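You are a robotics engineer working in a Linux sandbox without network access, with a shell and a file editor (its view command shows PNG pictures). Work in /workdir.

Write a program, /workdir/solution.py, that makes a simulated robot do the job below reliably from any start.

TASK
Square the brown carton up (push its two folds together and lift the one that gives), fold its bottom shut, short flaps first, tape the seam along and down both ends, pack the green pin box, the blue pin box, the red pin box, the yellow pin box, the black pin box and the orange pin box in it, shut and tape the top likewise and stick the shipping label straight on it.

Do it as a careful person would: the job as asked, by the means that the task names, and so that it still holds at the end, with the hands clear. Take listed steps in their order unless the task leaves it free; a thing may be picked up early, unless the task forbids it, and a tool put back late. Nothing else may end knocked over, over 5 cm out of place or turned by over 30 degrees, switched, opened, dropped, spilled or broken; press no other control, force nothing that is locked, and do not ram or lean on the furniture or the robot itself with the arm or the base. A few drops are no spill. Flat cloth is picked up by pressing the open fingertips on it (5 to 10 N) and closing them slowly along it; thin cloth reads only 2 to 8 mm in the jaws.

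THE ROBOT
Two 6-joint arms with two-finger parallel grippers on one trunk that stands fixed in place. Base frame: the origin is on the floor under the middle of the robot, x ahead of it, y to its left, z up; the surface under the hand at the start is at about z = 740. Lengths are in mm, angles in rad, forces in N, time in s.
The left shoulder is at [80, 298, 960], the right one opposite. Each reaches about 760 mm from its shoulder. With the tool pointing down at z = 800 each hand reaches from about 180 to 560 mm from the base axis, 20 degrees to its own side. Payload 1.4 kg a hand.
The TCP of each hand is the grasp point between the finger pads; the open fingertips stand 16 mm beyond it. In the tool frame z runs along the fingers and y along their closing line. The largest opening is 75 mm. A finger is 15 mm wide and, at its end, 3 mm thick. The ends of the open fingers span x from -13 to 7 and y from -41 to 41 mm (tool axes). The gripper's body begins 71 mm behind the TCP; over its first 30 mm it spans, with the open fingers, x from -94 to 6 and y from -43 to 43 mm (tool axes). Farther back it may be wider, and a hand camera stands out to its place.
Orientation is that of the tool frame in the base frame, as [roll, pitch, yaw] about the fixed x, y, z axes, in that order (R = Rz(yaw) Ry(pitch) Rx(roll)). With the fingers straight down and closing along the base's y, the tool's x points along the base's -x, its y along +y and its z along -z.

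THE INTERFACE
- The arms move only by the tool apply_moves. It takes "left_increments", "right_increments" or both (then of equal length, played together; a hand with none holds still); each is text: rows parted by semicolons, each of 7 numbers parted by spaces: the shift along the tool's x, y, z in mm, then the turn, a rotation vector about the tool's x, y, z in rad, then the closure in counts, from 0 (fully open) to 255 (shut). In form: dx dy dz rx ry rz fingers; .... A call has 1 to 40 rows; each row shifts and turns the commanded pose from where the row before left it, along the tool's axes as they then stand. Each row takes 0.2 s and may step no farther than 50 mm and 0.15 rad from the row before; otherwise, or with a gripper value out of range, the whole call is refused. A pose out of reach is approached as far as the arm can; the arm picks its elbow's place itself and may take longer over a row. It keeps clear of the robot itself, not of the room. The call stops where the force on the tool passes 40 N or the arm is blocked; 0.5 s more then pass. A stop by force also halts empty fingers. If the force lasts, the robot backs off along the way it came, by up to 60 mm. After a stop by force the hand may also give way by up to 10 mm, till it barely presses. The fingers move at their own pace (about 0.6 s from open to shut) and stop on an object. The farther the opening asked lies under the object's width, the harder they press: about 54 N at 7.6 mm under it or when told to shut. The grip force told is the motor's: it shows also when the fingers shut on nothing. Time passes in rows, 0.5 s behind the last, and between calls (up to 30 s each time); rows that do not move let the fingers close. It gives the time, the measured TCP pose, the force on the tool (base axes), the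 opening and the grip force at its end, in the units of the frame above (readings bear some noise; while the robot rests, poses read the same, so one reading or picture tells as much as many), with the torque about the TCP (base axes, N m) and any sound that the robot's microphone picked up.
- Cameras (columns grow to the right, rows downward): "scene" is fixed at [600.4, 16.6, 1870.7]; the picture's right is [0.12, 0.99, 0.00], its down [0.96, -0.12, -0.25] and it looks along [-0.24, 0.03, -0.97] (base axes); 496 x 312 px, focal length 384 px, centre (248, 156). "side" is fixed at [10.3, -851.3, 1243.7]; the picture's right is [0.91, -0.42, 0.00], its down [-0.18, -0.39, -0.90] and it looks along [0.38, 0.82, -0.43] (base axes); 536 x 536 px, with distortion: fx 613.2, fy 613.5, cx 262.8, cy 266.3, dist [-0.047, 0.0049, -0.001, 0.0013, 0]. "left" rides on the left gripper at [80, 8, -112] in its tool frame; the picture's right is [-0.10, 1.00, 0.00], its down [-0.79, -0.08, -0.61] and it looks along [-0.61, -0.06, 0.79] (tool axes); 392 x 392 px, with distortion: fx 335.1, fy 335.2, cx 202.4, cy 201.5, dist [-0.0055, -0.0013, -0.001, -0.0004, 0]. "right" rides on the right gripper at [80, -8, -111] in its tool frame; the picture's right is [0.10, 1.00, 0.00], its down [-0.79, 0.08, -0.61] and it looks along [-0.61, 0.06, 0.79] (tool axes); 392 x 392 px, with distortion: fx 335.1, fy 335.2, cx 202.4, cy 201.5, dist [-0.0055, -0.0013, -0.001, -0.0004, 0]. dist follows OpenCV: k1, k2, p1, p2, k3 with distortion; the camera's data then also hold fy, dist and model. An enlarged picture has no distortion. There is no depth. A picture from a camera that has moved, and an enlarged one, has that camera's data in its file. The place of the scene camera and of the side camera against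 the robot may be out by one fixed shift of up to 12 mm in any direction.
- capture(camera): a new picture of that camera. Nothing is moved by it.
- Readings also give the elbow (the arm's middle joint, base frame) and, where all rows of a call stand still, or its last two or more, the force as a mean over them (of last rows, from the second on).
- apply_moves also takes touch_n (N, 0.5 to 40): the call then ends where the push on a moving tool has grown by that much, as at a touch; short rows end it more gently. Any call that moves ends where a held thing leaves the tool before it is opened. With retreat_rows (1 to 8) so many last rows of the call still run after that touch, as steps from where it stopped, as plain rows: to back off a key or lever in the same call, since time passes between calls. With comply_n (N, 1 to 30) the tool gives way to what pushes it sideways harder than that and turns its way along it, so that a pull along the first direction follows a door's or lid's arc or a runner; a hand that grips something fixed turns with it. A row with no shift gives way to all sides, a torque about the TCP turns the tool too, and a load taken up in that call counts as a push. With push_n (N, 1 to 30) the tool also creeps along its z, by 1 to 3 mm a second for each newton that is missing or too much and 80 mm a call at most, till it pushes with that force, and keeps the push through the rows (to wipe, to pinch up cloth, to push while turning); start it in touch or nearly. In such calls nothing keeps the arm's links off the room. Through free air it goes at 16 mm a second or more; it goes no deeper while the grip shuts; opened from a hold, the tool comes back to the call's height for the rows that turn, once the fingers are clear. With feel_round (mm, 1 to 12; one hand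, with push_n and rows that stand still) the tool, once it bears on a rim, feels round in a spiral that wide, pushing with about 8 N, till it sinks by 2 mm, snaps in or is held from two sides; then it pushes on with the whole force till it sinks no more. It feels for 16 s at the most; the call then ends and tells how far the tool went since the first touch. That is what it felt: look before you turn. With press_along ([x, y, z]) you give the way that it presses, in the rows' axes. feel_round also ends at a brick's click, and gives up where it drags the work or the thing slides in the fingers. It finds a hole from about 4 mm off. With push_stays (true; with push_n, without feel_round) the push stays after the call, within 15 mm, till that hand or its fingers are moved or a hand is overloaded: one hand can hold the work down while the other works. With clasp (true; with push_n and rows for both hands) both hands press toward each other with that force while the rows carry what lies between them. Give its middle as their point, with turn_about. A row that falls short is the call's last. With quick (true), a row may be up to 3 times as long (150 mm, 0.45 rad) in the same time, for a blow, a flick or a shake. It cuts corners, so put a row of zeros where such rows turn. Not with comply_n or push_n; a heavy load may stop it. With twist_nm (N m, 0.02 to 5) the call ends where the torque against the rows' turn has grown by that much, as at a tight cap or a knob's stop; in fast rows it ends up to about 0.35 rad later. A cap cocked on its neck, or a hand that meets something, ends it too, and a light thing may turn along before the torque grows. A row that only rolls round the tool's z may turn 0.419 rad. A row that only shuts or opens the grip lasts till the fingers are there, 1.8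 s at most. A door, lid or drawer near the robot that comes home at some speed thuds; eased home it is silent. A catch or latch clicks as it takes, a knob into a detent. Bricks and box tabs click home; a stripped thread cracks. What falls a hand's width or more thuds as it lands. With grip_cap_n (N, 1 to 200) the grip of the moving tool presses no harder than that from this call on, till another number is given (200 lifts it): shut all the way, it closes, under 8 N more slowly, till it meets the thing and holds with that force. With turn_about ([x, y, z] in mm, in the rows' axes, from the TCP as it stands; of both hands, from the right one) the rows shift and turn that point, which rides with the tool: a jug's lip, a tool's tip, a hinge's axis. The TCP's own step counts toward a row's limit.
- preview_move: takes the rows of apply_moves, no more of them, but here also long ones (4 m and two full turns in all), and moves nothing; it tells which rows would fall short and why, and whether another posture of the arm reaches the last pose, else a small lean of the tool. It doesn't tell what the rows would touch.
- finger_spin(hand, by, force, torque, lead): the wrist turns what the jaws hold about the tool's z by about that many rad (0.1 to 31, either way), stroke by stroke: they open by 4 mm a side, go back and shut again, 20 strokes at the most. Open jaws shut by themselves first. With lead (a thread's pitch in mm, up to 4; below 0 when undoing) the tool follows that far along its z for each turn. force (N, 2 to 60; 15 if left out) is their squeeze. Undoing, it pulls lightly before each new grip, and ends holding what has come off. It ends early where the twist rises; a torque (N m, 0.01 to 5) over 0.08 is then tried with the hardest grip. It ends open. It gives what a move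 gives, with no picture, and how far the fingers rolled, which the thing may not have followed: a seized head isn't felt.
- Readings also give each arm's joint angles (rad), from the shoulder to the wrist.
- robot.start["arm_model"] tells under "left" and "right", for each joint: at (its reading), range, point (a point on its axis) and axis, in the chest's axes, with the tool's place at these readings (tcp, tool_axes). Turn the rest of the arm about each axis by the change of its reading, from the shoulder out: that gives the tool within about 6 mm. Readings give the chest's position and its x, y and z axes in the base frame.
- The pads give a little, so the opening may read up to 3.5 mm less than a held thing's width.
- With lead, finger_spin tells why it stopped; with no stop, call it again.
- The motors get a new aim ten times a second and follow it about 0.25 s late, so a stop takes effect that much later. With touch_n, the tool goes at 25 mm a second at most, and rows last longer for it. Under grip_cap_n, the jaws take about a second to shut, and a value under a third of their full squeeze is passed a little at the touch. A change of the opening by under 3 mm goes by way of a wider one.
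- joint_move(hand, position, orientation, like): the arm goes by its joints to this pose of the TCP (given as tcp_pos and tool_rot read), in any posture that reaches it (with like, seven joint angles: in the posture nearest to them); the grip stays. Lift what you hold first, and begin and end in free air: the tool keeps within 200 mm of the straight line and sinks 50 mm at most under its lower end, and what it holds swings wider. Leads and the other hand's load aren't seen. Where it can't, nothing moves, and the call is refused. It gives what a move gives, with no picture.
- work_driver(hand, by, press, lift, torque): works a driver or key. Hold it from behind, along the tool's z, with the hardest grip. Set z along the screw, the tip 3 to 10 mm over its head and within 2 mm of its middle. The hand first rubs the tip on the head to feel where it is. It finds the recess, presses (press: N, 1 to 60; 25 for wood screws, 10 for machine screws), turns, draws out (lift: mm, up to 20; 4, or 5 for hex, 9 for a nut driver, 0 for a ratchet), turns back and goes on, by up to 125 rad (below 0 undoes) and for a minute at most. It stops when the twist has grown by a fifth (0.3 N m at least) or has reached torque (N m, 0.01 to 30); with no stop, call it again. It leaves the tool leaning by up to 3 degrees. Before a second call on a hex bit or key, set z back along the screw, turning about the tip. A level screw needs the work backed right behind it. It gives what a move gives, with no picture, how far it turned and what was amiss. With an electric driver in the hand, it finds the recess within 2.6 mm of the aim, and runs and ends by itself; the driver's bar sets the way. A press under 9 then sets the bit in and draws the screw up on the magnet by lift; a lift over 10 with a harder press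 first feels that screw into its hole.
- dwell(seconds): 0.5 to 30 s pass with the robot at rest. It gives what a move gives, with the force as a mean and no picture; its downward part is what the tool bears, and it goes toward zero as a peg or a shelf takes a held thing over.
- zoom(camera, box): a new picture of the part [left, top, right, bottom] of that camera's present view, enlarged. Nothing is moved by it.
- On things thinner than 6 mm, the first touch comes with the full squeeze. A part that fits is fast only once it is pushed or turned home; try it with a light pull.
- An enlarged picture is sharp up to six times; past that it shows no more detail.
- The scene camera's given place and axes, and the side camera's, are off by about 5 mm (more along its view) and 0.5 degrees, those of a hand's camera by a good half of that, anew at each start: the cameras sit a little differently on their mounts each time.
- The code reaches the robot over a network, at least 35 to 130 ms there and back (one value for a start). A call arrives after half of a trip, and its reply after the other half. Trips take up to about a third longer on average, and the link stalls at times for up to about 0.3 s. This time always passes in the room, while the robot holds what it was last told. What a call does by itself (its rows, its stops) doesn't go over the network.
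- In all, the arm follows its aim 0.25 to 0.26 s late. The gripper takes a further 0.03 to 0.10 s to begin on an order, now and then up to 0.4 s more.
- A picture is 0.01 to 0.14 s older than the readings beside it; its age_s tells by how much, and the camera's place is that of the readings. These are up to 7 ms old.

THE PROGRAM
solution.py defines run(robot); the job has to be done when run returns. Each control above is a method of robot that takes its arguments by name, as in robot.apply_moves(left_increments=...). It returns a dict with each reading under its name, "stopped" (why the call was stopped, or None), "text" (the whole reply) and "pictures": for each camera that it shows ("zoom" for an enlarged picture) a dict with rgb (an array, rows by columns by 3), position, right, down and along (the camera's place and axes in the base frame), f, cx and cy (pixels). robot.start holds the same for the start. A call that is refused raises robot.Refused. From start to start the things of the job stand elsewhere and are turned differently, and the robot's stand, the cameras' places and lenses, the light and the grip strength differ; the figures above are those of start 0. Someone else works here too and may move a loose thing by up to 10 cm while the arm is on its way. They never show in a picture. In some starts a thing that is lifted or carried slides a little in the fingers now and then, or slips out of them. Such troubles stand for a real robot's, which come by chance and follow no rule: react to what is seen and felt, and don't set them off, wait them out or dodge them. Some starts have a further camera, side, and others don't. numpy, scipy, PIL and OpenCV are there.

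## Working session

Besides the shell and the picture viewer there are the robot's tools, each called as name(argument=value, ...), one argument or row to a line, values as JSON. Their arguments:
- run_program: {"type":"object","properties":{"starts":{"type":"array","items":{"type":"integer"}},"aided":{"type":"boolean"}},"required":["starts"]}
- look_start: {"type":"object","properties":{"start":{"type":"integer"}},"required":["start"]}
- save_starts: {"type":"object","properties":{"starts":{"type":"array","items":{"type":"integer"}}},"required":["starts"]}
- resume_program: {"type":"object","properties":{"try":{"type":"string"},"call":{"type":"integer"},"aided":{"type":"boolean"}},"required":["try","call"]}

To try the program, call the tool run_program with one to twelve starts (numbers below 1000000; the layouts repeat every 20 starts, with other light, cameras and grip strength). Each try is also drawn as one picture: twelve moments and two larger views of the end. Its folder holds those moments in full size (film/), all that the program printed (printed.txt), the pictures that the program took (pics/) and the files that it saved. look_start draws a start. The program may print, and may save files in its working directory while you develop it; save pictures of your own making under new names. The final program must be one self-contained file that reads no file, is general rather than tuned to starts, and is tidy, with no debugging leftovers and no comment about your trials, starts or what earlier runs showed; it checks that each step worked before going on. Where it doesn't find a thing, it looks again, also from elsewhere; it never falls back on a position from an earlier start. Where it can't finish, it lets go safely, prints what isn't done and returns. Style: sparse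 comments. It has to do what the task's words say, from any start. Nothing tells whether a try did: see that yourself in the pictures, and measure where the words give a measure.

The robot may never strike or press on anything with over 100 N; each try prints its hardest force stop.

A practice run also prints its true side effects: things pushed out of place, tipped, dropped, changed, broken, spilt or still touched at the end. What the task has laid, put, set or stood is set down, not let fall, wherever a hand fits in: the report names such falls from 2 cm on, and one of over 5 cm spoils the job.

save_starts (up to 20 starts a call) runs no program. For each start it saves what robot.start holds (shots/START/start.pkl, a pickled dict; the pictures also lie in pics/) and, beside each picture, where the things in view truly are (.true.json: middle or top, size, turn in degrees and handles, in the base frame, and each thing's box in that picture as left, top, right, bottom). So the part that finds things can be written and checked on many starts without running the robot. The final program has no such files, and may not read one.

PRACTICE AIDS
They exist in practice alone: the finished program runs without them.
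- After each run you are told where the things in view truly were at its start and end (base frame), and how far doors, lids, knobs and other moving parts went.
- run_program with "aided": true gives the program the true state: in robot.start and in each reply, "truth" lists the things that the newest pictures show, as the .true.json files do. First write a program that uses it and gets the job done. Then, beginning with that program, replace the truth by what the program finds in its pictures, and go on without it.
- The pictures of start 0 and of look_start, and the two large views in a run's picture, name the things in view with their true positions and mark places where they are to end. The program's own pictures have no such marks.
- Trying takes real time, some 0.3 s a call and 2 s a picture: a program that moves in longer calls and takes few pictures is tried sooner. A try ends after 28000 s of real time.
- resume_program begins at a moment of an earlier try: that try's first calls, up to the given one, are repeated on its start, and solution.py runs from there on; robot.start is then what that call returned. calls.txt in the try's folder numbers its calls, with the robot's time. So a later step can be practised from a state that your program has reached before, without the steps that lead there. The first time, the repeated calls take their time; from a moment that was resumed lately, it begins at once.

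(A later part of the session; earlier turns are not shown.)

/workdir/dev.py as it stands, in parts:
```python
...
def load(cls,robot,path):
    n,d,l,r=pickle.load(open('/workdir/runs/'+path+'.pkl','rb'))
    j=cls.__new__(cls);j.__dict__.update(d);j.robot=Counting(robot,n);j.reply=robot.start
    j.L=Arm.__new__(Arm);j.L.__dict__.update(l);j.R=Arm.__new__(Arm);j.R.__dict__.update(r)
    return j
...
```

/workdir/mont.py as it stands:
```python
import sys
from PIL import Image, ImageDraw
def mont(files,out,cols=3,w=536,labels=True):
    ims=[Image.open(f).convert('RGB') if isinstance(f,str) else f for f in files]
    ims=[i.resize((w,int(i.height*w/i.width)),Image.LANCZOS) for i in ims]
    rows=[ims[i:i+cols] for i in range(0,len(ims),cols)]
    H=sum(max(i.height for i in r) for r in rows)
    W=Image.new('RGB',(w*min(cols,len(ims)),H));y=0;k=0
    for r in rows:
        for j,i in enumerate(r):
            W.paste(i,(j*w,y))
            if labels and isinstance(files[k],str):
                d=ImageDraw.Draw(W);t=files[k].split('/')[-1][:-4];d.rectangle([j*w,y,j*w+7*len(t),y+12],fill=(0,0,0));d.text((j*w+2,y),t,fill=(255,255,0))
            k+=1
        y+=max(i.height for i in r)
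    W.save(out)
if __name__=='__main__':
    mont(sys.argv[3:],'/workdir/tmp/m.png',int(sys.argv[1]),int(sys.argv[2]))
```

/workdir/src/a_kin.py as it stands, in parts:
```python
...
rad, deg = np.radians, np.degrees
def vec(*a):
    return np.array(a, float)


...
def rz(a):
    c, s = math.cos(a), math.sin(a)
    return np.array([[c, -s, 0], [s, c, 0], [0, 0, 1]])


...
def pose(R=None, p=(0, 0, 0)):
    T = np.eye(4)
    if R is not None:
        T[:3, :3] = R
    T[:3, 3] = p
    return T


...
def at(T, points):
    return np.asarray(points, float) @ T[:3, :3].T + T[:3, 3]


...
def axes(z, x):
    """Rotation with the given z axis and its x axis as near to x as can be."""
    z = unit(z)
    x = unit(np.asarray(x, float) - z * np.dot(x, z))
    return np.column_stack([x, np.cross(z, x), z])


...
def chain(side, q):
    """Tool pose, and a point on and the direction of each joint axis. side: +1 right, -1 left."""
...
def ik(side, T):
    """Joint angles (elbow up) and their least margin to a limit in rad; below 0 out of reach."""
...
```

```bash
cd /workdir
cat > t_reach3.py <<'EOF'
exec(open('src/a_kin.py').read())
def clear(side,T):
    q,m=ik(side,T);_,P,_=chain(side,q)
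    pts=[(P[3],42),(P[4],40),(at(T,[80,0,-112]),22),(at(T,[-44,0,-110]),45),(at(T,[-85,0,-85]),25)]
    d=min(np.hypot(max(0,p[0]-135),max(0,p[2]-890))-r for p,r in pts)
    low=min(p[2]-r-740 for p,r in pts)
    return m,d,low
def hand(side,c,gam,pitch,roll):
    n=Y*side;d=vec(np.sin(pitch),0,-np.cos(pitch));z=n*np.cos(gam)+d*np.sin(gam)
    Rm=axes(z,-vec(np.cos(pitch),0,np.sin(pitch)))@rz(side*roll)
    return pose(Rm,c-n*113-16*z)
for roll in(0,90,-90):
  for gam in(15,25,40,55):
    out=[]
    for c in[(270,-60,823),(355,-60,823),(440,-60,823),(270,-60,875),(355,-60,875),(355,-60,805),(355,-130,823),(355,0,823)]:
        ok=[]
        for p in range(-60,111,5):
            r=[clear(s,hand(s,vec(*c),rad(gam),rad(p),rad(roll))) for s in(1,-1)]
            if min(a[0] for a in r)>.06 and min(a[1] for a in r)>5 and min(a[2] for a in r)>20: ok.append(p)
        out.append(f"{ok[0]:4d}..{ok[-1]:3d}" if ok else '    -    ')
    print(f'{roll:4d} {gam:3d}',' |'.join(out))
EOF
python3 t_reach3.py
```

```text
   0  15  -40.. 35 | -40.. 50 | -20.. 50 | -60.. 55 | -30.. 70 | -30.. 35 |  -5.. 50 | -40.. 50
   0  25  -50.. 45 | -45.. 55 | -25.. 55 | -55.. 55 | -35.. 70 | -35.. 45 | -25.. 55 | -50.. 55
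   0  40  -55.. 25 | -40.. 60 | -25.. 65 | -50.. 30 | -35.. 75 | -40.. 55 | -30.. 65 | -45.. 60
   0  55  -55.. 15 | -35.. 60 | -20.. 70 | -45.. 30 | -30.. 65 | -40.. 60 | -30.. 65 | -40.. 65
  90  15     -     |  50.. 50 |  50.. 75 |    -     |  35.. 60 |    -     |    -     | -60.. 65
  90  25     -     | -50.. 50 | -35.. 70 |  40.. 45 |  15.. 65 | -55..-55 |  50.. 50 | -60.. 60
  90  40  -60..-45 | -45.. 55 | -30.. 65 | -55..-45 | -40.. 65 | -50.. 50 |  45.. 55 | -55.. 55
  90  55  -55..-35 | -40.. 55 | -30.. 65 | -45..-35 | -35.. 60 | -45.. 55 |  55.. 60 | -45.. 55
 -90  15  -55..-25 | -35..-25 |  55.. 60 | -40..-25 | -25..-10 |    -     |    -     | -60.. 50
 -90  25  -55.. 25 | -40.. 45 | -25.. 60 | -45.. 30 | -30.. 60 | -40.. 45 | -25..-25 | -50.. 50
 -90  40  -55.. 25 | -40.. 50 | -25.. 65 | -45.. 35 | -30.. 50 | -40.. 50 | -30.. 60 | -45.. 50
 -90  55  -50.. 25 | -35.. 45 | -25.. 65 | -40.. 40 | -30.. 50 | -40.. 45 | -30.. 45 | -40.. 55
```

```bash
cd /workdir; ls
```

```text
dev.py
dev0.py
mont.py
pics
runs
shots
show.sh
solution.py
src
start0
t_ba.py
t_cam.py
t_fit.py
t_g.py
t_kin.py
t_lay.py
t_lay2.py
t_reach.py
t_reach2.py
t_reach3.py
tmp
```

```bash
cd /workdir; cat src/a_kin.py; cat src/b_motion.py; cat dev.py; cat show.sh; cat runs/022_start0/solution.py
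```

```text
"""Squares a flat carton, closes and tapes it round six pin boxes and labels it."""
import math

import cv2
import numpy as np
from scipy.optimize import least_squares
from scipy.spatial.transform import Rotation

TABLE = 740.0
X, Y, Z = np.eye(3)
DOWN = np.diag([-1.0, 1.0, -1.0])
Q_LOW = np.array([-2.583, -1.535, 0.035, -1.535, 0.035, -2.059])
Q_HIGH = np.array([3.019, 2.059, 3.054, 1.535, 3.106, 2.059])
WRIST_TO_TCP = np.array([44.0, 0.0, 166.3])
STIFFNESS = np.array([80.0, 80.0, 80.0, 10.2, 10.2, 10.2]) * 1000
rad, deg = np.radians, np.degrees


def vec(*a):
    return np.array(a, float)


def unit(v):
    return np.asarray(v, float) / np.linalg.norm(v)


def rot(v):
    return cv2.Rodrigues(np.asarray(v, float))[0]


def rotvec(R):
    return Rotation.from_matrix(R).as_rotvec()


def rx(a):
    c, s = math.cos(a), math.sin(a)
    return np.array([[1, 0, 0], [0, c, -s], [0, s, c]])


def ry(a):
    c, s = math.cos(a), math.sin(a)
    return np.array([[c, 0, s], [0, 1, 0], [-s, 0, c]])


def rz(a):
    c, s = math.cos(a), math.sin(a)
    return np.array([[c, -s, 0], [s, c, 0], [0, 0, 1]])


def wrap(a, period=2 * math.pi):
    return (a + period / 2) % period - period / 2


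def pose(R=None, p=(0, 0, 0)):
    T = np.eye(4)
    if R is not None:
        T[:3, :3] = R
    T[:3, 3] = p
    return T


def inv(T):
    return pose(T[:3, :3].T, -T[:3, :3].T @ T[:3, 3])


def at(T, points):
    return np.asarray(points, float) @ T[:3, :3].T + T[:3, 3]


def shifted(T, d):
    return pose(T[:3, :3], T[:3, 3] + d)


def blend(A, B, s):
    turn = rotvec(A[:3, :3].T @ B[:3, :3])
    return pose(A[:3, :3] @ rot(turn * s), A[:3, 3] + s * (B[:3, 3] - A[:3, 3]))


def gap_between(A, B):
    return np.linalg.norm(B[:3, 3] - A[:3, 3]), np.linalg.norm(rotvec(A[:3, :3].T @ B[:3, :3]))


def axes(z, x):
    """Rotation with the given z axis and its x axis as near to x as can be."""
    z = unit(z)
    x = unit(np.asarray(x, float) - z * np.dot(x, z))
    return np.column_stack([x, np.cross(z, x), z])


def yaw_of(T):
    return math.atan2(T[1, 0], T[0, 0])


def chain(side, q):
    """Tool pose, and a point on and the direction of each joint axis. side: +1 right, -1 left."""
    base = vec(60, -300 * side, 960)
    A = rz(side * q[0])
    shoulder = base + 20 * A[:, 0]
    elbow = shoulder + A @ ry(q[1]) @ vec(0, 0, 264)
    pitch = elbow + A @ ry(q[1] + q[2] - math.pi / 2) @ vec(245, 0, 60)
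    B = A @ ry(q[1] + q[2] + q[3] - math.pi)
    wrist = pitch - 74 * B[:, 2]
    R = B @ rx(-side * (q[4] - math.pi / 2)) @ rz(-side * q[5]) @ DOWN
    points = np.array([base, shoulder, elbow, pitch, wrist, wrist])
    ways = np.array([side * Z, A[:, 1], A[:, 1], A[:, 1], -side * B[:, 0], side * R[:, 2]])
    return pose(R, wrist + R @ WRIST_TO_TCP), points, ways


def fk(side, q):
    return chain(side, q)[0]


def ik(side, T):
    """Joint angles (elbow up) and their least margin to a limit in rad; below 0 out of reach."""
    R = T[:3, :3]
    w = T[:3, 3] - R @ WRIST_TO_TCP - vec(60, -300 * side, 960)
    az = math.atan2(w[1], w[0])
    M = rz(-az) @ R @ DOWN
    phi = math.atan2(M[0, 2], M[2, 2])
    lean = -math.asin(max(-1.0, min(1.0, M[1, 2])))
    roll = math.atan2(M[1, 0], M[1, 1])
    r = math.hypot(w[0], w[1]) - 20 + 74 * math.sin(phi)
    h = w[2] + 74 * math.cos(phi)
    upper, fore = 264.0, math.hypot(245, 60)
    c = (r * r + h * h - upper ** 2 - fore ** 2) / (2 * upper * fore)
    bend = math.acos(max(-1.0, min(1.0, c)))
    q2 = math.atan2(r, h) - math.atan2(fore * math.sin(bend), upper + fore * math.cos(bend))
    q3 = bend + math.atan2(60, 245)
    q = vec(side * az, q2, q3, wrap(phi + math.pi - q2 - q3), math.pi / 2 - side * lean, -side * roll)
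    margin = min((q - Q_LOW).min(), (Q_HIGH - q).min(), bend - 0.25 if c < 1 else -0.25 - (c - 1))
    return q, margin


class Failed(Exception):
    pass


class Arm:
    """One arm. Poses handed in and out are true ones; the motors' frame differs by the joint offsets."""

    def __init__(self, name, start):
        self.name, self.side = name, 1 if name == "right" else -1
        self.offset, self.bias = np.zeros(6), np.zeros(6)
        self.fingers = 0
        self.loads = {}
        self.take(start)
        self.cmd, self.last = self.read.copy(), None
        self.mount = inv(self.read) @ camera_pose(start["pictures"][name]) if name in start["pictures"] else None

    def take(self, reply):
        n = self.name
        self.read = pose(Rotation.from_euler("xyz", reply[n + "_tool_rot"]).as_matrix(), reply[n + "_tcp_pos"])
        self.q = np.array(reply[n + "_joint angles"])[[0, 1, 3, 4, 5, 6]]
        self.force = np.array(reply.get(n + "_mean force", reply[n + "_force"]), float)
        self.moment = np.array(reply[n + "_moment"], float)
        self.gap, self.squeeze = reply[n + "_finger_gap"], reply[n + "_gripper_force"]

    @property
    def now(self):
        return fk(self.side, self.q + self.offset)

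    @property
    def aim(self):
        return self.last if self.last is not None else self.now

    def give(self, q):
        """How far the joints yield to the loads: each a force that the hand exerts, and its point in the tool."""
        if not self.loads:
            return np.zeros(6)
        T, points, ways = chain(self.side, q)
        return sum((np.cross(at(T, p) - points, f) * ways).sum(1) for f, p in self.loads.values()) / STIFFNESS

    def motor(self, T):
        q = ik(self.side, T)[0]
        q = q - self.offset + self.bias + self.give(q)
        return fk(self.side, np.clip(q, Q_LOW + 0.004, Q_HIGH - 0.004))

    def margin(self, T):
        q, m = ik(self.side, T)
        q = q - self.offset
        return min(m + 0.03, (q - Q_LOW).min(), (Q_HIGH - q).min())


def camera_pose(picture):
    R = np.array([picture["right"], picture["down"], picture["along"]], float).T
    return pose(Rotation.from_matrix(R).as_matrix(), picture["position"])


def counts(opening):
    return int(round(min(255, max(0, 255 * (1 - opening / 75)))))


class Motion:
    def __init__(self, robot):
        self.robot = robot
        self.L, self.R = Arm("left", robot.start), Arm("right", robot.start)
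        self.reply = robot.start

    def took(self, reply):
        self.reply = reply
        self.L.take(reply)
        self.R.take(reply)

    def play(self, plans, **options):
        """Sends motor poses, a row each. Returns why it stopped, or None."""
        total = len(next(iter(plans.values())))
        for first in range(0, total, 40):
            text = {}
            for arm, poses in plans.items():
                rows, last = [], arm.cmd
                for T in poses[first:first + 40]:
                    D = inv(last) @ T
                    rows.append(" ".join(f"{v:.5f}" for v in [*D[:3, 3], *rotvec(D[:3, :3])]) + f" {arm.fingers}")
                    last = T
                text[arm.name + "_increments"] = ";".join(rows)
            self.took(self.robot.apply_moves(**text, **options))
            stopped = self.reply["stopped"]
            for arm, poses in plans.items():
                part = poses[first:first + 40]
                arm.cmd = nearest_on([arm.cmd] + part, arm.read) if stopped else part[-1]
            if stopped:
                return stopped
        return None

    def move(self, paths, step=30.0, turn=0.1, rest=0, **options):
        """Straight lines through true poses; the arms pass their waypoints together."""
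        paths = {arm: [p] if isinstance(p, np.ndarray) else list(p) for arm, p in paths.items()}
        count = max(len(p) for p in paths.values())
        paths = {arm: [arm.aim] + p + p[-1:] * (count - len(p)) for arm, p in paths.items()}
        plans = {arm: [] for arm in paths}
        for k in range(count):
            gaps = np.array([gap_between(p[k], p[k + 1]) for p in paths.values()])
            n = max(1, math.ceil(max(gaps[:, 0].max() / step, gaps[:, 1].max() / turn) - 1e-6))
            for arm, p in paths.items():
                plans[arm] += [arm.motor(blend(p[k], p[k + 1], (i + 1) / n)) for i in range(n)]
        for arm, p in paths.items():
            plans[arm] = eased(arm, arm.motor(p[0]), plans[arm])
        stopped = self.play(refined({arm: p + p[-1:] * rest for arm, p in plans.items()}), **options)
        for arm, p in paths.items():
            arm.last = None if stopped else p[-1]
        return stopped

    def swing(self, goals, rate=0.11):
        """Goes by the joints, in free air."""
        ends = {arm: (ik(arm.side, arm.cmd)[0], ik(arm.side, arm.motor(T))[0]) for arm, T in goals.items()}
        n = max(1, math.ceil(max(abs(b - a).max() for a, b in ends.values()) / rate))
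        stopped = self.play(refined({arm: [fk(arm.side, a + (b - a) * (i + 1) / n) for i in range(n)]
                                     for arm, (a, b) in ends.items()}))
        for arm, T in goals.items():
            arm.last = None if stopped else T
        return stopped

    def hold(self, *arms, rows=2, **options):
        return self.play({arm: [arm.cmd] * rows for arm in arms}, **options)

    def grip(self, arm, opening, **options):
        arm.fingers = counts(opening)
        return self.hold(arm, rows=1, **options)

    def settle(self, goals, tolerance=1.2, tries=3):
        """Trims the joint commands until the readings match the goals; for free air."""
        for _ in range(tries):
            off = {arm: T for arm, T in goals.items()
                   if gap_between(arm.now, T)[0] > tolerance or gap_between(arm.now, T)[1] > 0.012 * tolerance}
            if not off:
                return
            for arm, T in off.items():
                error = ik(arm.side, T)[0] - arm.q - arm.offset
                arm.bias = np.clip(arm.bias + error, -0.25, 0.25)
            self.move(off)


def eased(arm, first, poses, rows=5):
    """Spreads a change of trim or load over the first rows."""
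    jump = ik(arm.side, arm.cmd)[0] - ik(arm.side, first)[0]
    rows = min(rows, len(poses))
    return [fk(arm.side, ik(arm.side, T)[0] + jump * (1 - (i + 1) / rows)) if i + 1 < rows else T
            for i, T in enumerate(poses)]


def refined(plans):
    """Splits rows that are too long for the robot."""
    out = {arm: [] for arm in plans}
    last = {arm: arm.cmd for arm in plans}
    for k in range(len(next(iter(plans.values())))):
        gaps = np.array([gap_between(last[arm], p[k]) for arm, p in plans.items()])
        n = max(1, math.ceil(max(gaps[:, 0].max() / 48, gaps[:, 1].max() / 0.145)))
        for arm, p in plans.items():
            out[arm] += [blend(last[arm], p[k], (i + 1) / n) for i in range(n)]
            last[arm] = p[k]
    return out


def nearest_on(poses, T):
    """The pose on a polyline of poses that is nearest to T."""
    best, least = poses[0], math.inf
    for A, B in zip(poses, poses[1:]):
        d = np.r_[B[:3, 3] - A[:3, 3], 100 * rotvec(B[:3, :3] @ A[:3, :3].T)]
        e = np.r_[T[:3, 3] - A[:3, 3], 100 * rotvec(T[:3, :3] @ A[:3, :3].T)]
        s = min(1.0, max(0.0, d @ e / (d @ d + 1e-9)))
        miss = np.linalg.norm(e - s * d)
        if miss < least:
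            best, least = blend(A, B, s), miss
    return best
# development harness: exec'd by the experiment solution.py
import glob as _g, pickle, time, os, sys, traceback
for _f in sorted(_g.glob('/workdir/src/*.py')): exec(compile(open(_f).read(),_f,'exec'))
from PIL import Image
np.set_printoptions(precision=1,suppress=True,linewidth=200)
_log=open('log.txt','a')
def log(*a):
    print(*a,file=_log,flush=True)
class Counting:
    def __init__(s,robot,n=0): s.r=robot;s.n=n;s.start=robot.start;s.Refused=robot.Refused;s.t=robot.start.get('t',0)
    def __getattr__(s,k):
        f=getattr(s.r,k)
        def g(**kw):
            s.n+=1
            r=f(**kw)
            s.t=r.get('t',s.t)
            if r.get('stopped'): log('   STOP',s.n,r['stopped'][:110])
            if 'sound' in r or 'heard' in r.get('text',''): log('   SOUND',s.n,r.get('sound'),[l for l in r['text'].split('\n') if 'heard' in l or 'sound' in l])
            if 'short' in r.get('text',''): log('   TEXT',s.n,[l for l in r['text'].split('\n') if 'short' in l][0][:200])
            return r
        return g
def save(j,name):
    d={k:v for k,v in j.__dict__.items() if k not in('robot','L','R','reply')}
    pickle.dump((j.robot.n,d,j.L.__dict__,j.R.__dict__),open(f'ck_{name}.pkl','wb'));log('CHECKPOINT',name,'call',j.robot.n,'t',j.robot.t)
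def load(cls,robot,path):
    n,d,l,r=pickle.load(open('/workdir/runs/'+path+'.pkl','rb'))
    j=cls.__new__(cls);j.__dict__.update(d);j.robot=Counting(robot,n);j.reply=robot.start
    j.L=Arm.__new__(Arm);j.L.__dict__.update(l);j.R=Arm.__new__(Arm);j.R.__dict__.update(r)
    return j
_k=[0]
def shot(j,name,centre,size=250,cams=('side',)):
    """zoom on a world point; returns truth list"""
    out=None
    for cam in cams:
        p=j.cams[cam];c=at(inv(camera_pose(p)),centre);u=p['f']*c[:2]/c[2]+[p['cx'],p['cy']];h=p['f']*size/c[2]
        H,W=p['shape'][:2];hx=h*W/H
        box=[int(max(0,u[0]-hx)),int(max(0,u[1]-h)),int(min(W,u[0]+hx)),int(min(H,u[1]+h))]
        r=j.robot.zoom(camera=cam,box=box);_k[0]+=1
        Image.fromarray(r['pictures']['zoom']['rgb']).save(f's{_k[0]:02d}_{name}_{cam}.png');out=r.get('truth')
    return out
def hshot(j,name,arm):
    r=j.robot.capture(camera=arm.name);_k[0]+=1
    Image.fromarray(r['pictures'][arm.name]['rgb']).save(f's{_k[0]:02d}_{name}_{arm.name}.png');return r
def cams_of(robot): return {c:{**{k:v for k,v in p.items() if k!='rgb'},'shape':p['rgb'].shape} for c,p in robot.start['pictures'].items()}
def state(j,tag='',arms=None):
    log(tag,'n',j.robot.n,*[f"| {a.name[0]} now {a.now[:3,3]} aim-now {a.aim[:3,3]-a.now[:3,3]} dr {deg(rotvec(a.aim[:3,:3]@a.now[:3,:3].T))} F {a.force} gap {a.gap}" for a in arms or (j.L,j.R)])
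def brief(T):
    s=[]
    for t in T or []:
        n=t['name'].replace('brown carton','C')
        if 'now' in t: s.append(f"{''.join(w[0] for w in n.split()[1:])}{'' if 'wall' in n else ''}={t['now']:.0f}" if 'wall' not in n else f"{n.split()[1]}W={t['now']:.0f}")
        elif n in('C','red tape gun'): s.append(f"{n}{[int(v) for v in t['centre']]} yaw{t['yaw']:.0f} tilt{t['tilt']}")
    return ' '.join(s)
def tip(p,z,x,back=16):
    Rm=axes(z,x);return pose(Rm,np.asarray(p,float)-back*Rm[:,2])
def fresh(robot,cls=None):
    j=(cls or Motion)(Counting(robot));j.cams=cams_of(robot)
    j.L.offset=rad([.67,-.1,-1.32,1.54,2.75,1.43]);j.R.offset=rad([.03,.01,.42,.59,-.62,-1.58])
    return j
def taus(a):
    _,P,A=chain(a.side,a.q);tau=np.array([np.dot(np.cross((a.read[:3,3]-P[i])/1000,a.force)+a.moment,A[i]) for i in range(6)])
    log('   tau',np.round(tau,2).tolist(),'dq',np.round(ik(a.side,a.cmd)[0]-a.q,3).tolist())
def hzoom(j,name,arm,pt,size):
    C=arm.now@arm.mount;c=at(inv(C),pt);u=335*c[:2]/c[2]+202;h=max(33,335*size/c[2])
    r=j.robot.zoom(camera=arm.name,box=[int(v) for v in np.clip([u[0]-h,u[1]-h,u[0]+h,u[1]+h],0,392)]);_k[0]+=1
    Image.fromarray(r['pictures']['zoom']['rgb']).save(f's{_k[0]:02d}_{name}_{arm.name}.png');return r
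def gun_at(p,t,lam):
    """gun frame with origin at the roller's middle"""
    a=-(Z*np.cos(lam)+t*np.sin(lam));b=-t*np.cos(lam)+Z*np.sin(lam)
    return pose(np.column_stack([a,b,np.cross(a,b)]),p)
def gtruth(T): return [(t['centre'],t['yaw'],t['tilt']) for t in T or [] if 'gun' in t['name']]
def names(T): return [t['name'] for t in T or [] if 'carton' not in t['name'] and 'pin' not in t['name']]
#!/bin/bash
# show.sh COLS WIDTH : log + montage of the newest run's s*.png
d=$(ls -d /workdir/runs/*/ | tail -1); cd $d; echo $d; cut -c1-${3:-260} log.txt; ls s[0-9]*.png >/dev/null 2>&1 && python3 /workdir/mont.py $1 $2 s[0-9]*.png; date +%T
exec(open('/workdir/dev.py').read())
def run(robot):
    j=load(Motion,robot,'014_start0/ck_a90');L,R=j.L,j.R
    F=pose(rz(rad(4)),[437,84,740]);u,v=F[:3,0],F[:3,1];W=44;zl=6.2
    def lt(y,z,a=38): return tip(at(F,[20,y,z]),-v*np.tan(rad(a))-Z+.1*u,-u)
    def r0(t):
        t=rad(t);return tip(at(F,[15,-110-162*np.cos(t)-3*np.sin(t),160*np.sin(t)-8]),v*np.tan(rad(-3))-Z+.3*u,-u)
    cp=vec(0,-W/2,2)
    def rt(y,z,a=30):
        Rm=axes(v*np.tan(rad(a))-Z+.2*u,-u);return pose(Rm,at(F,[15,y,z])-Rm@cp)
    def loc(a): return at(inv(F)@a.now,[0,0,16] if a is L else cp)
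    def look(n):
        T=shot(j,n,at(F,[0,-20,90]),230);log(n,brief(T),loc(L),loc(R),L.force,R.force)
        return [t['now'] for t in T if t['name'].endswith(('left wall','right wall'))][0]
    def arc(t,dz=0,a=30,dy=0):
        t=rad(t);return rt(-111-160*np.cos(t)-3*np.sin(t)+dy,160*np.sin(t)+6+dz,a)
    L.loads={};R.loads={}
    j.move({L:lt(114,zl-3),R:[r0(a) for a in range(85,19,-5)]},step=12)
    j.move({R:shifted(R.aim,-v*25+Z*25)});th=look('rel')
    R.fingers=counts(W)
    j.move({R:[arc(th,45,dy=-25),arc(th,4,dy=-12)]},step=15);look('grip');save(j,'grip')
    def push(f,el=0):
        d=v*np.cos(el)-Z*np.sin(el)
        L.loads['p']=(-v*f*np.cos(el),[0,0,14]);R.loads['p']=(d*f,cp)
    for t,f in [(th,6),(38,5),(50,4),(65,3),(80,2)]:
        push(f,rad(t*.42));j.move({L:lt(112,zl-3),R:arc(t)},step=6)
        if t in(50,): look(f'a{t}')
    L.loads={};R.loads={'p':(-Z*6+v,[0,W/2,14])}
    j.move({L:lt(114,zl-3),R:arc(86,0,22)},step=4,rest=3);look('top');save(j,'top')
    j.move({L:[lt(130,20),lt(200,110),lt(300,220,20)]},step=20);look('loff');save(j,'loff')
    for t in (120,140,160):
        R.loads={'p':(-Z*4+v,[0,W/2,14])}
        j.move({R:[arc(a,0,22) for a in range(90,106,5)]},step=10);R.loads={}
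        j.move({R:[arc(a,0,22) for a in range(110,t+1,5)]},step=10,rest=3);look(f'a{t}')
        j.move({R:[arc(a,4,26) for a in range(t,74,-5)]},step=12,rest=2);look(f'r{t}');save(j,f'r{t}')
```

View /workdir/start0/pics/000_side.png

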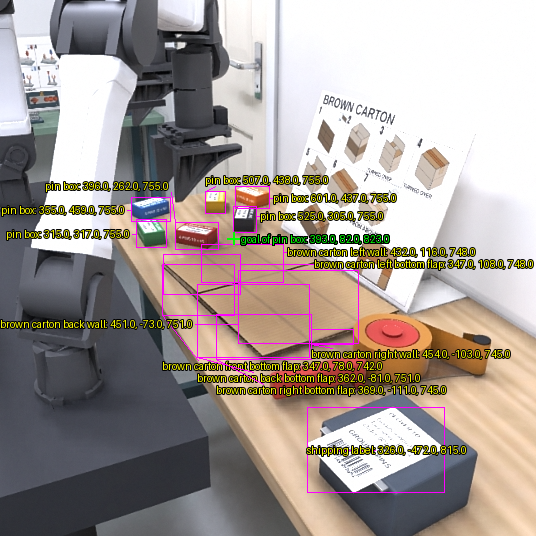

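```bash
cd /workdir; ls runs runs/022_start0 runs/001* pics tmp; cat shots/0/pics/000_scene.true.json | python3 -c "
import json,sys
d=json.load(sys.stdin)
for t in (d if isinstance(d,list) else d.get('things',d)): print(t)
"; ./show.sh 3 400
```

```text
pics:

runs:
002_start0
003_start0
004_start0
004_start9
005_start0
006_start0
007_start0
008_start0
009_start0
010_start0
011_start0
012_start0
013_start0
014_start0
015_start0
016_start0
017_start0
018_start0
019_start0
020_start0
021_start0
022_start0

runs/022_start0:
calls.txt
ck_grip.pkl
ck_loff.pkl
ck_r120.pkl
ck_r140.pkl
ck_r160.pkl
ck_top.pkl
film
film.png
log.txt
pics
printed.txt
s01_rel_side.png
s02_grip_side.png
s03_a50_side.png
s04_top_side.png
s05_loff_side.png
s06_a120_side.png
s07_r120_side.png
s08_a140_side.png
s09_r140_side.png
s10_a160_side.png
s11_r160_side.png
solution.py

tmp:
a.png
all_scene.png
ba_004_start0.pkl
ba_004_start9.pkl
m.png
mask.png
{'name': 'brown carton', 'centre': [435.0, 86.0, 742.0], 'size': [220.0, 96.0, 4.0], 'yaw': -84.0, 'tilt': 0, 'foot_top_z': [740.0, 743.0]}
{'name': 'pin box', 'centre': [315.0, 317.0, 755.0], 'size': [75.0, 44.0, 30.0], 'yaw': -93.0, 'tilt': 0, 'foot_top_z': [740.0, 770.0], 'box': [319, 133, 347, 151]}
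{'name': 'brown carton inside', 'top': [393.0, 82.0, 823.0], 'size': [208.0, 148.0], 'yaw': -84.0}
{'name': 'pin box', 'centre': [355.0, 459.0, 755.0], 'size': [75.0, 44.0, 30.0], 'yaw': -163.0, 'tilt': 0, 'foot_top_z': [740.0, 770.0], 'box': [368, 134, 396, 164]}
{'name': 'pin box', 'centre': [396.0, 262.0, 755.0], 'size': [75.0, 44.0, 30.0], 'yaw': -49.0, 'tilt': 0, 'foot_top_z': [740.0, 770.0], 'box': [305, 156, 333, 185]}
{'name': 'pin box', 'centre': [507.0, 438.0, 755.0], 'size': [75.0, 44.0, 30.0], 'yaw': -114.0, 'tilt': 0, 'foot_top_z': [740.0, 770.0], 'box': [370, 189, 401, 212]}
{'name': 'pin box', 'centre': [525.0, 305.0, 755.0], 'size': [75.0, 44.0, 30.0], 'yaw': -119.0, 'tilt': 0, 'foot_top_z': [740.0, 770.0], 'box': [326, 200, 357, 224]}
{'name': 'pin box', 'centre': [601.0, 437.0, 755.0], 'size': [75.0, 44.0, 30.0], 'yaw': -71.0, 'tilt': 0, 'foot_top_z': [740.0, 770.0], 'box': [375, 220, 409, 246]}
{'name': 'shipping label', 'centre': [326.0, -472.0, 815.0], 'size': [76.0, 114.0, 0.0], 'yaw': -85.0, 'tilt': 0, 'foot_top_z': [814.0, 816.0], 'box': [44, 150, 75, 194]}
{'name': 'brown carton front bottom flap', 'centre': [347.0, 78.0, 742.0], 'handles': [[311.0, 110.0, 742.0]], 'moves': 'turns', 'axis': [-0.1, 1.0, 0.0], 'pivot': [387.0, 82.0, 742.0], 'now': 0.0, 'shut_open': [90.0, 0.0], 'box': [235, 142, 287, 179]}
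{'name': 'brown carton left bottom flap', 'centre': [347.0, 108.0, 748.0], 'handles': [[318.0, 79.0, 749.0]], 'moves': 'turns', 'axis': [0.1, -0.99, 0.03], 'pivot': [388.0, 112.0, 748.0], 'now': 0.0, 'shut_open': [90.0, 0.0], 'box': [237, 143, 293, 179]}
{'name': 'brown carton back bottom flap', 'centre': [362.0, -81.0, 751.0], 'handles': [[334.0, -120.0, 751.0]], 'moves': 'turns', 'axis': [0.1, -1.0, 0.0], 'pivot': [403.0, -77.0, 751.0], 'now': 0.0, 'shut_open': [90.0, 0.0], 'box': [165, 153, 241, 194]}
{'name': 'brown carton right bottom flap', 'centre': [369.0, -111.0, 745.0], 'handles': [[335.0, -89.0, 744.0]], 'moves': 'turns', 'axis': [-0.1, 0.99, -0.03], 'pivot': [410.0, -107.0, 745.0], 'now': -0.0, 'shut_open': [90.0, 0.0]}
{'name': 'brown carton left wall', 'centre': [432.0, 116.0, 748.0], 'moves': 'turns', 'axis': [-1.0, -0.1, 0.0], 'pivot': [440.0, 37.0, 749.0], 'now': 2.0, 'shut_open': [90.0, 0.0], 'box': [242, 168, 302, 209]}
{'name': 'brown carton back wall', 'centre': [451.0, -73.0, 751.0], 'moves': 'turns', 'axis': [-1.0, -0.1, 0.0], 'pivot': [462.0, -182.0, 749.0], 'now': 178.0, 'shut_open': [90.0, 0.0], 'box': [168, 178, 249, 227]}
{'name': 'brown carton right wall', 'centre': [454.0, -103.0, 745.0], 'moves': 'turns', 'axis': [-1.0, -0.1, 0.0], 'pivot': [446.0, -23.0, 743.0], 'now': 2.0, 'shut_open': [90.0, 0.0]}
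/workdir/runs/022_start0/
rel C[437, 85, 742] yaw-87 tilt0 leftW=32 red tape gun[457, -279, 769] yaw-5 tilt0 ltf=0 rightW=32 lbf=0 rtf=-0 ftf=0 [ 16.5 113.4   5.7] [   9.8 -311.4   76.5] [-1.3  1.4  1.6] [2.  1.1 0.2]
grip C[437, 85, 742] yaw-87 tilt0 leftW=32 rightW=32 rtf=-0 ltf=0 backW=148 lbf=0 btf=0 [ 16.5 113.4   5.7] [  17.3 -261.1   95.1] [-1.9  0.1  2.3] [-0.9 -0.9  0.3]
CHECKPOINT grip call 29 t 40.5
a50 C[438, 76, 742] yaw-86 tilt0 rightW=51 leftW=51 backW=129 rtf=-0 ltf=0 btf=0 lbf=0 rbf=-0 [ 18.5 105.3   7. ] [  16.3 -213.7  120.6] [-1.3  2.2 -0.9] [-0.2 -3.3  2.1]
top C[437, 76, 742] yaw-87 tilt0 leftW=88 rightW=88 backW=92 ltf=0 rtf=-0 btf=0 lbf=0 rbf=-0 [ 18.7 109.1   5.6] [  16.3 -130.4  162.3] [-0.2 -1.3  1. ] [-2.4 -2.8  6.1]
CHECKPOINT top call 37 t 51.1
loff C[437, 77, 742] yaw-87 tilt0 rightW=88 backW=92 rtf=-0 btf=0 rbf=-0 bbf=0 ftf=0 [ 18.2 296.5 212.9] [  16.5 -130.7  162.2] [-2.7 -1.6 -0.6] [-1.2 -1.9  7. ]
CHECKPOINT loff call 39 t 55.1
a120 C[437, 84, 742] yaw-86 tilt0 rightW=121 backW=59 rtf=-0 btf=0 rbf=-0 bbf=0 ftf=0 fbf=0 [ 18.7 296.6 214.1] [ 16.3 -40.9 142.4] [-0.4 -0.3 -0.3] [-1.6 -2.1  0.6]
r120 C[437, 90, 742] yaw-86 tilt0 rightW=78 rtf=-0 backW=102 btf=0 rbf=-0 bbf=0 ftf=0 [ 18.7 296.6 214.1] [  17.1 -154.5  156.9] [-0.3 -0.1 -0.4] [1.8 0.1 1.4]
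CHECKPOINT r120 call 44 t 65.0
a140 C[444, 100, 742] yaw-81 tilt0 rightW=135 rtf=-0 backW=45 btf=0 rbf=-0 ftf=1 bbf=0 [ 18.8 297.1 214.3] [ 23.2   2.8 120.7] [-0.2 -0.4 -0.4] [-2.6 -3.9  3.2]
r140 C[442, 99, 742] yaw-82 tilt0 rightW=78 backW=102 rtf=-0 rbf=-0 btf=0 bbf=0 [ 19.2 297.2 214.7] [  20.2 -153.8  156.6] [-0.2 -0.4 -0.6] [2.6 1.2 0.9]
CHECKPOINT r140 call 49 t 78.6
a160 C[456, 134, 742] yaw-83 tilt0 rightW=135 rtf=-0 backW=45 rbf=-0 btf=0 ftf=0 bbf=0 [ 19.7 297.3 215.1] [ 29.6  32.8 114.6] [-0.5 -0.2 -0.5] [-2.7 -7.  13.8]
r160 C[445, 123, 742] yaw-88 tilt0 rightW=72 rtf=-0 backW=108 rbf=-0 btf=0 bbf=0 [ 19.7 297.3 215.1] [  14.5 -154.3  153.2] [-0.2 -0.1 -0.4] [2.1 1.  0.3]
CHECKPOINT r160 call 54 t 95.4
17:12:06ls: cannot access 'runs/001*': No such file or directory
```

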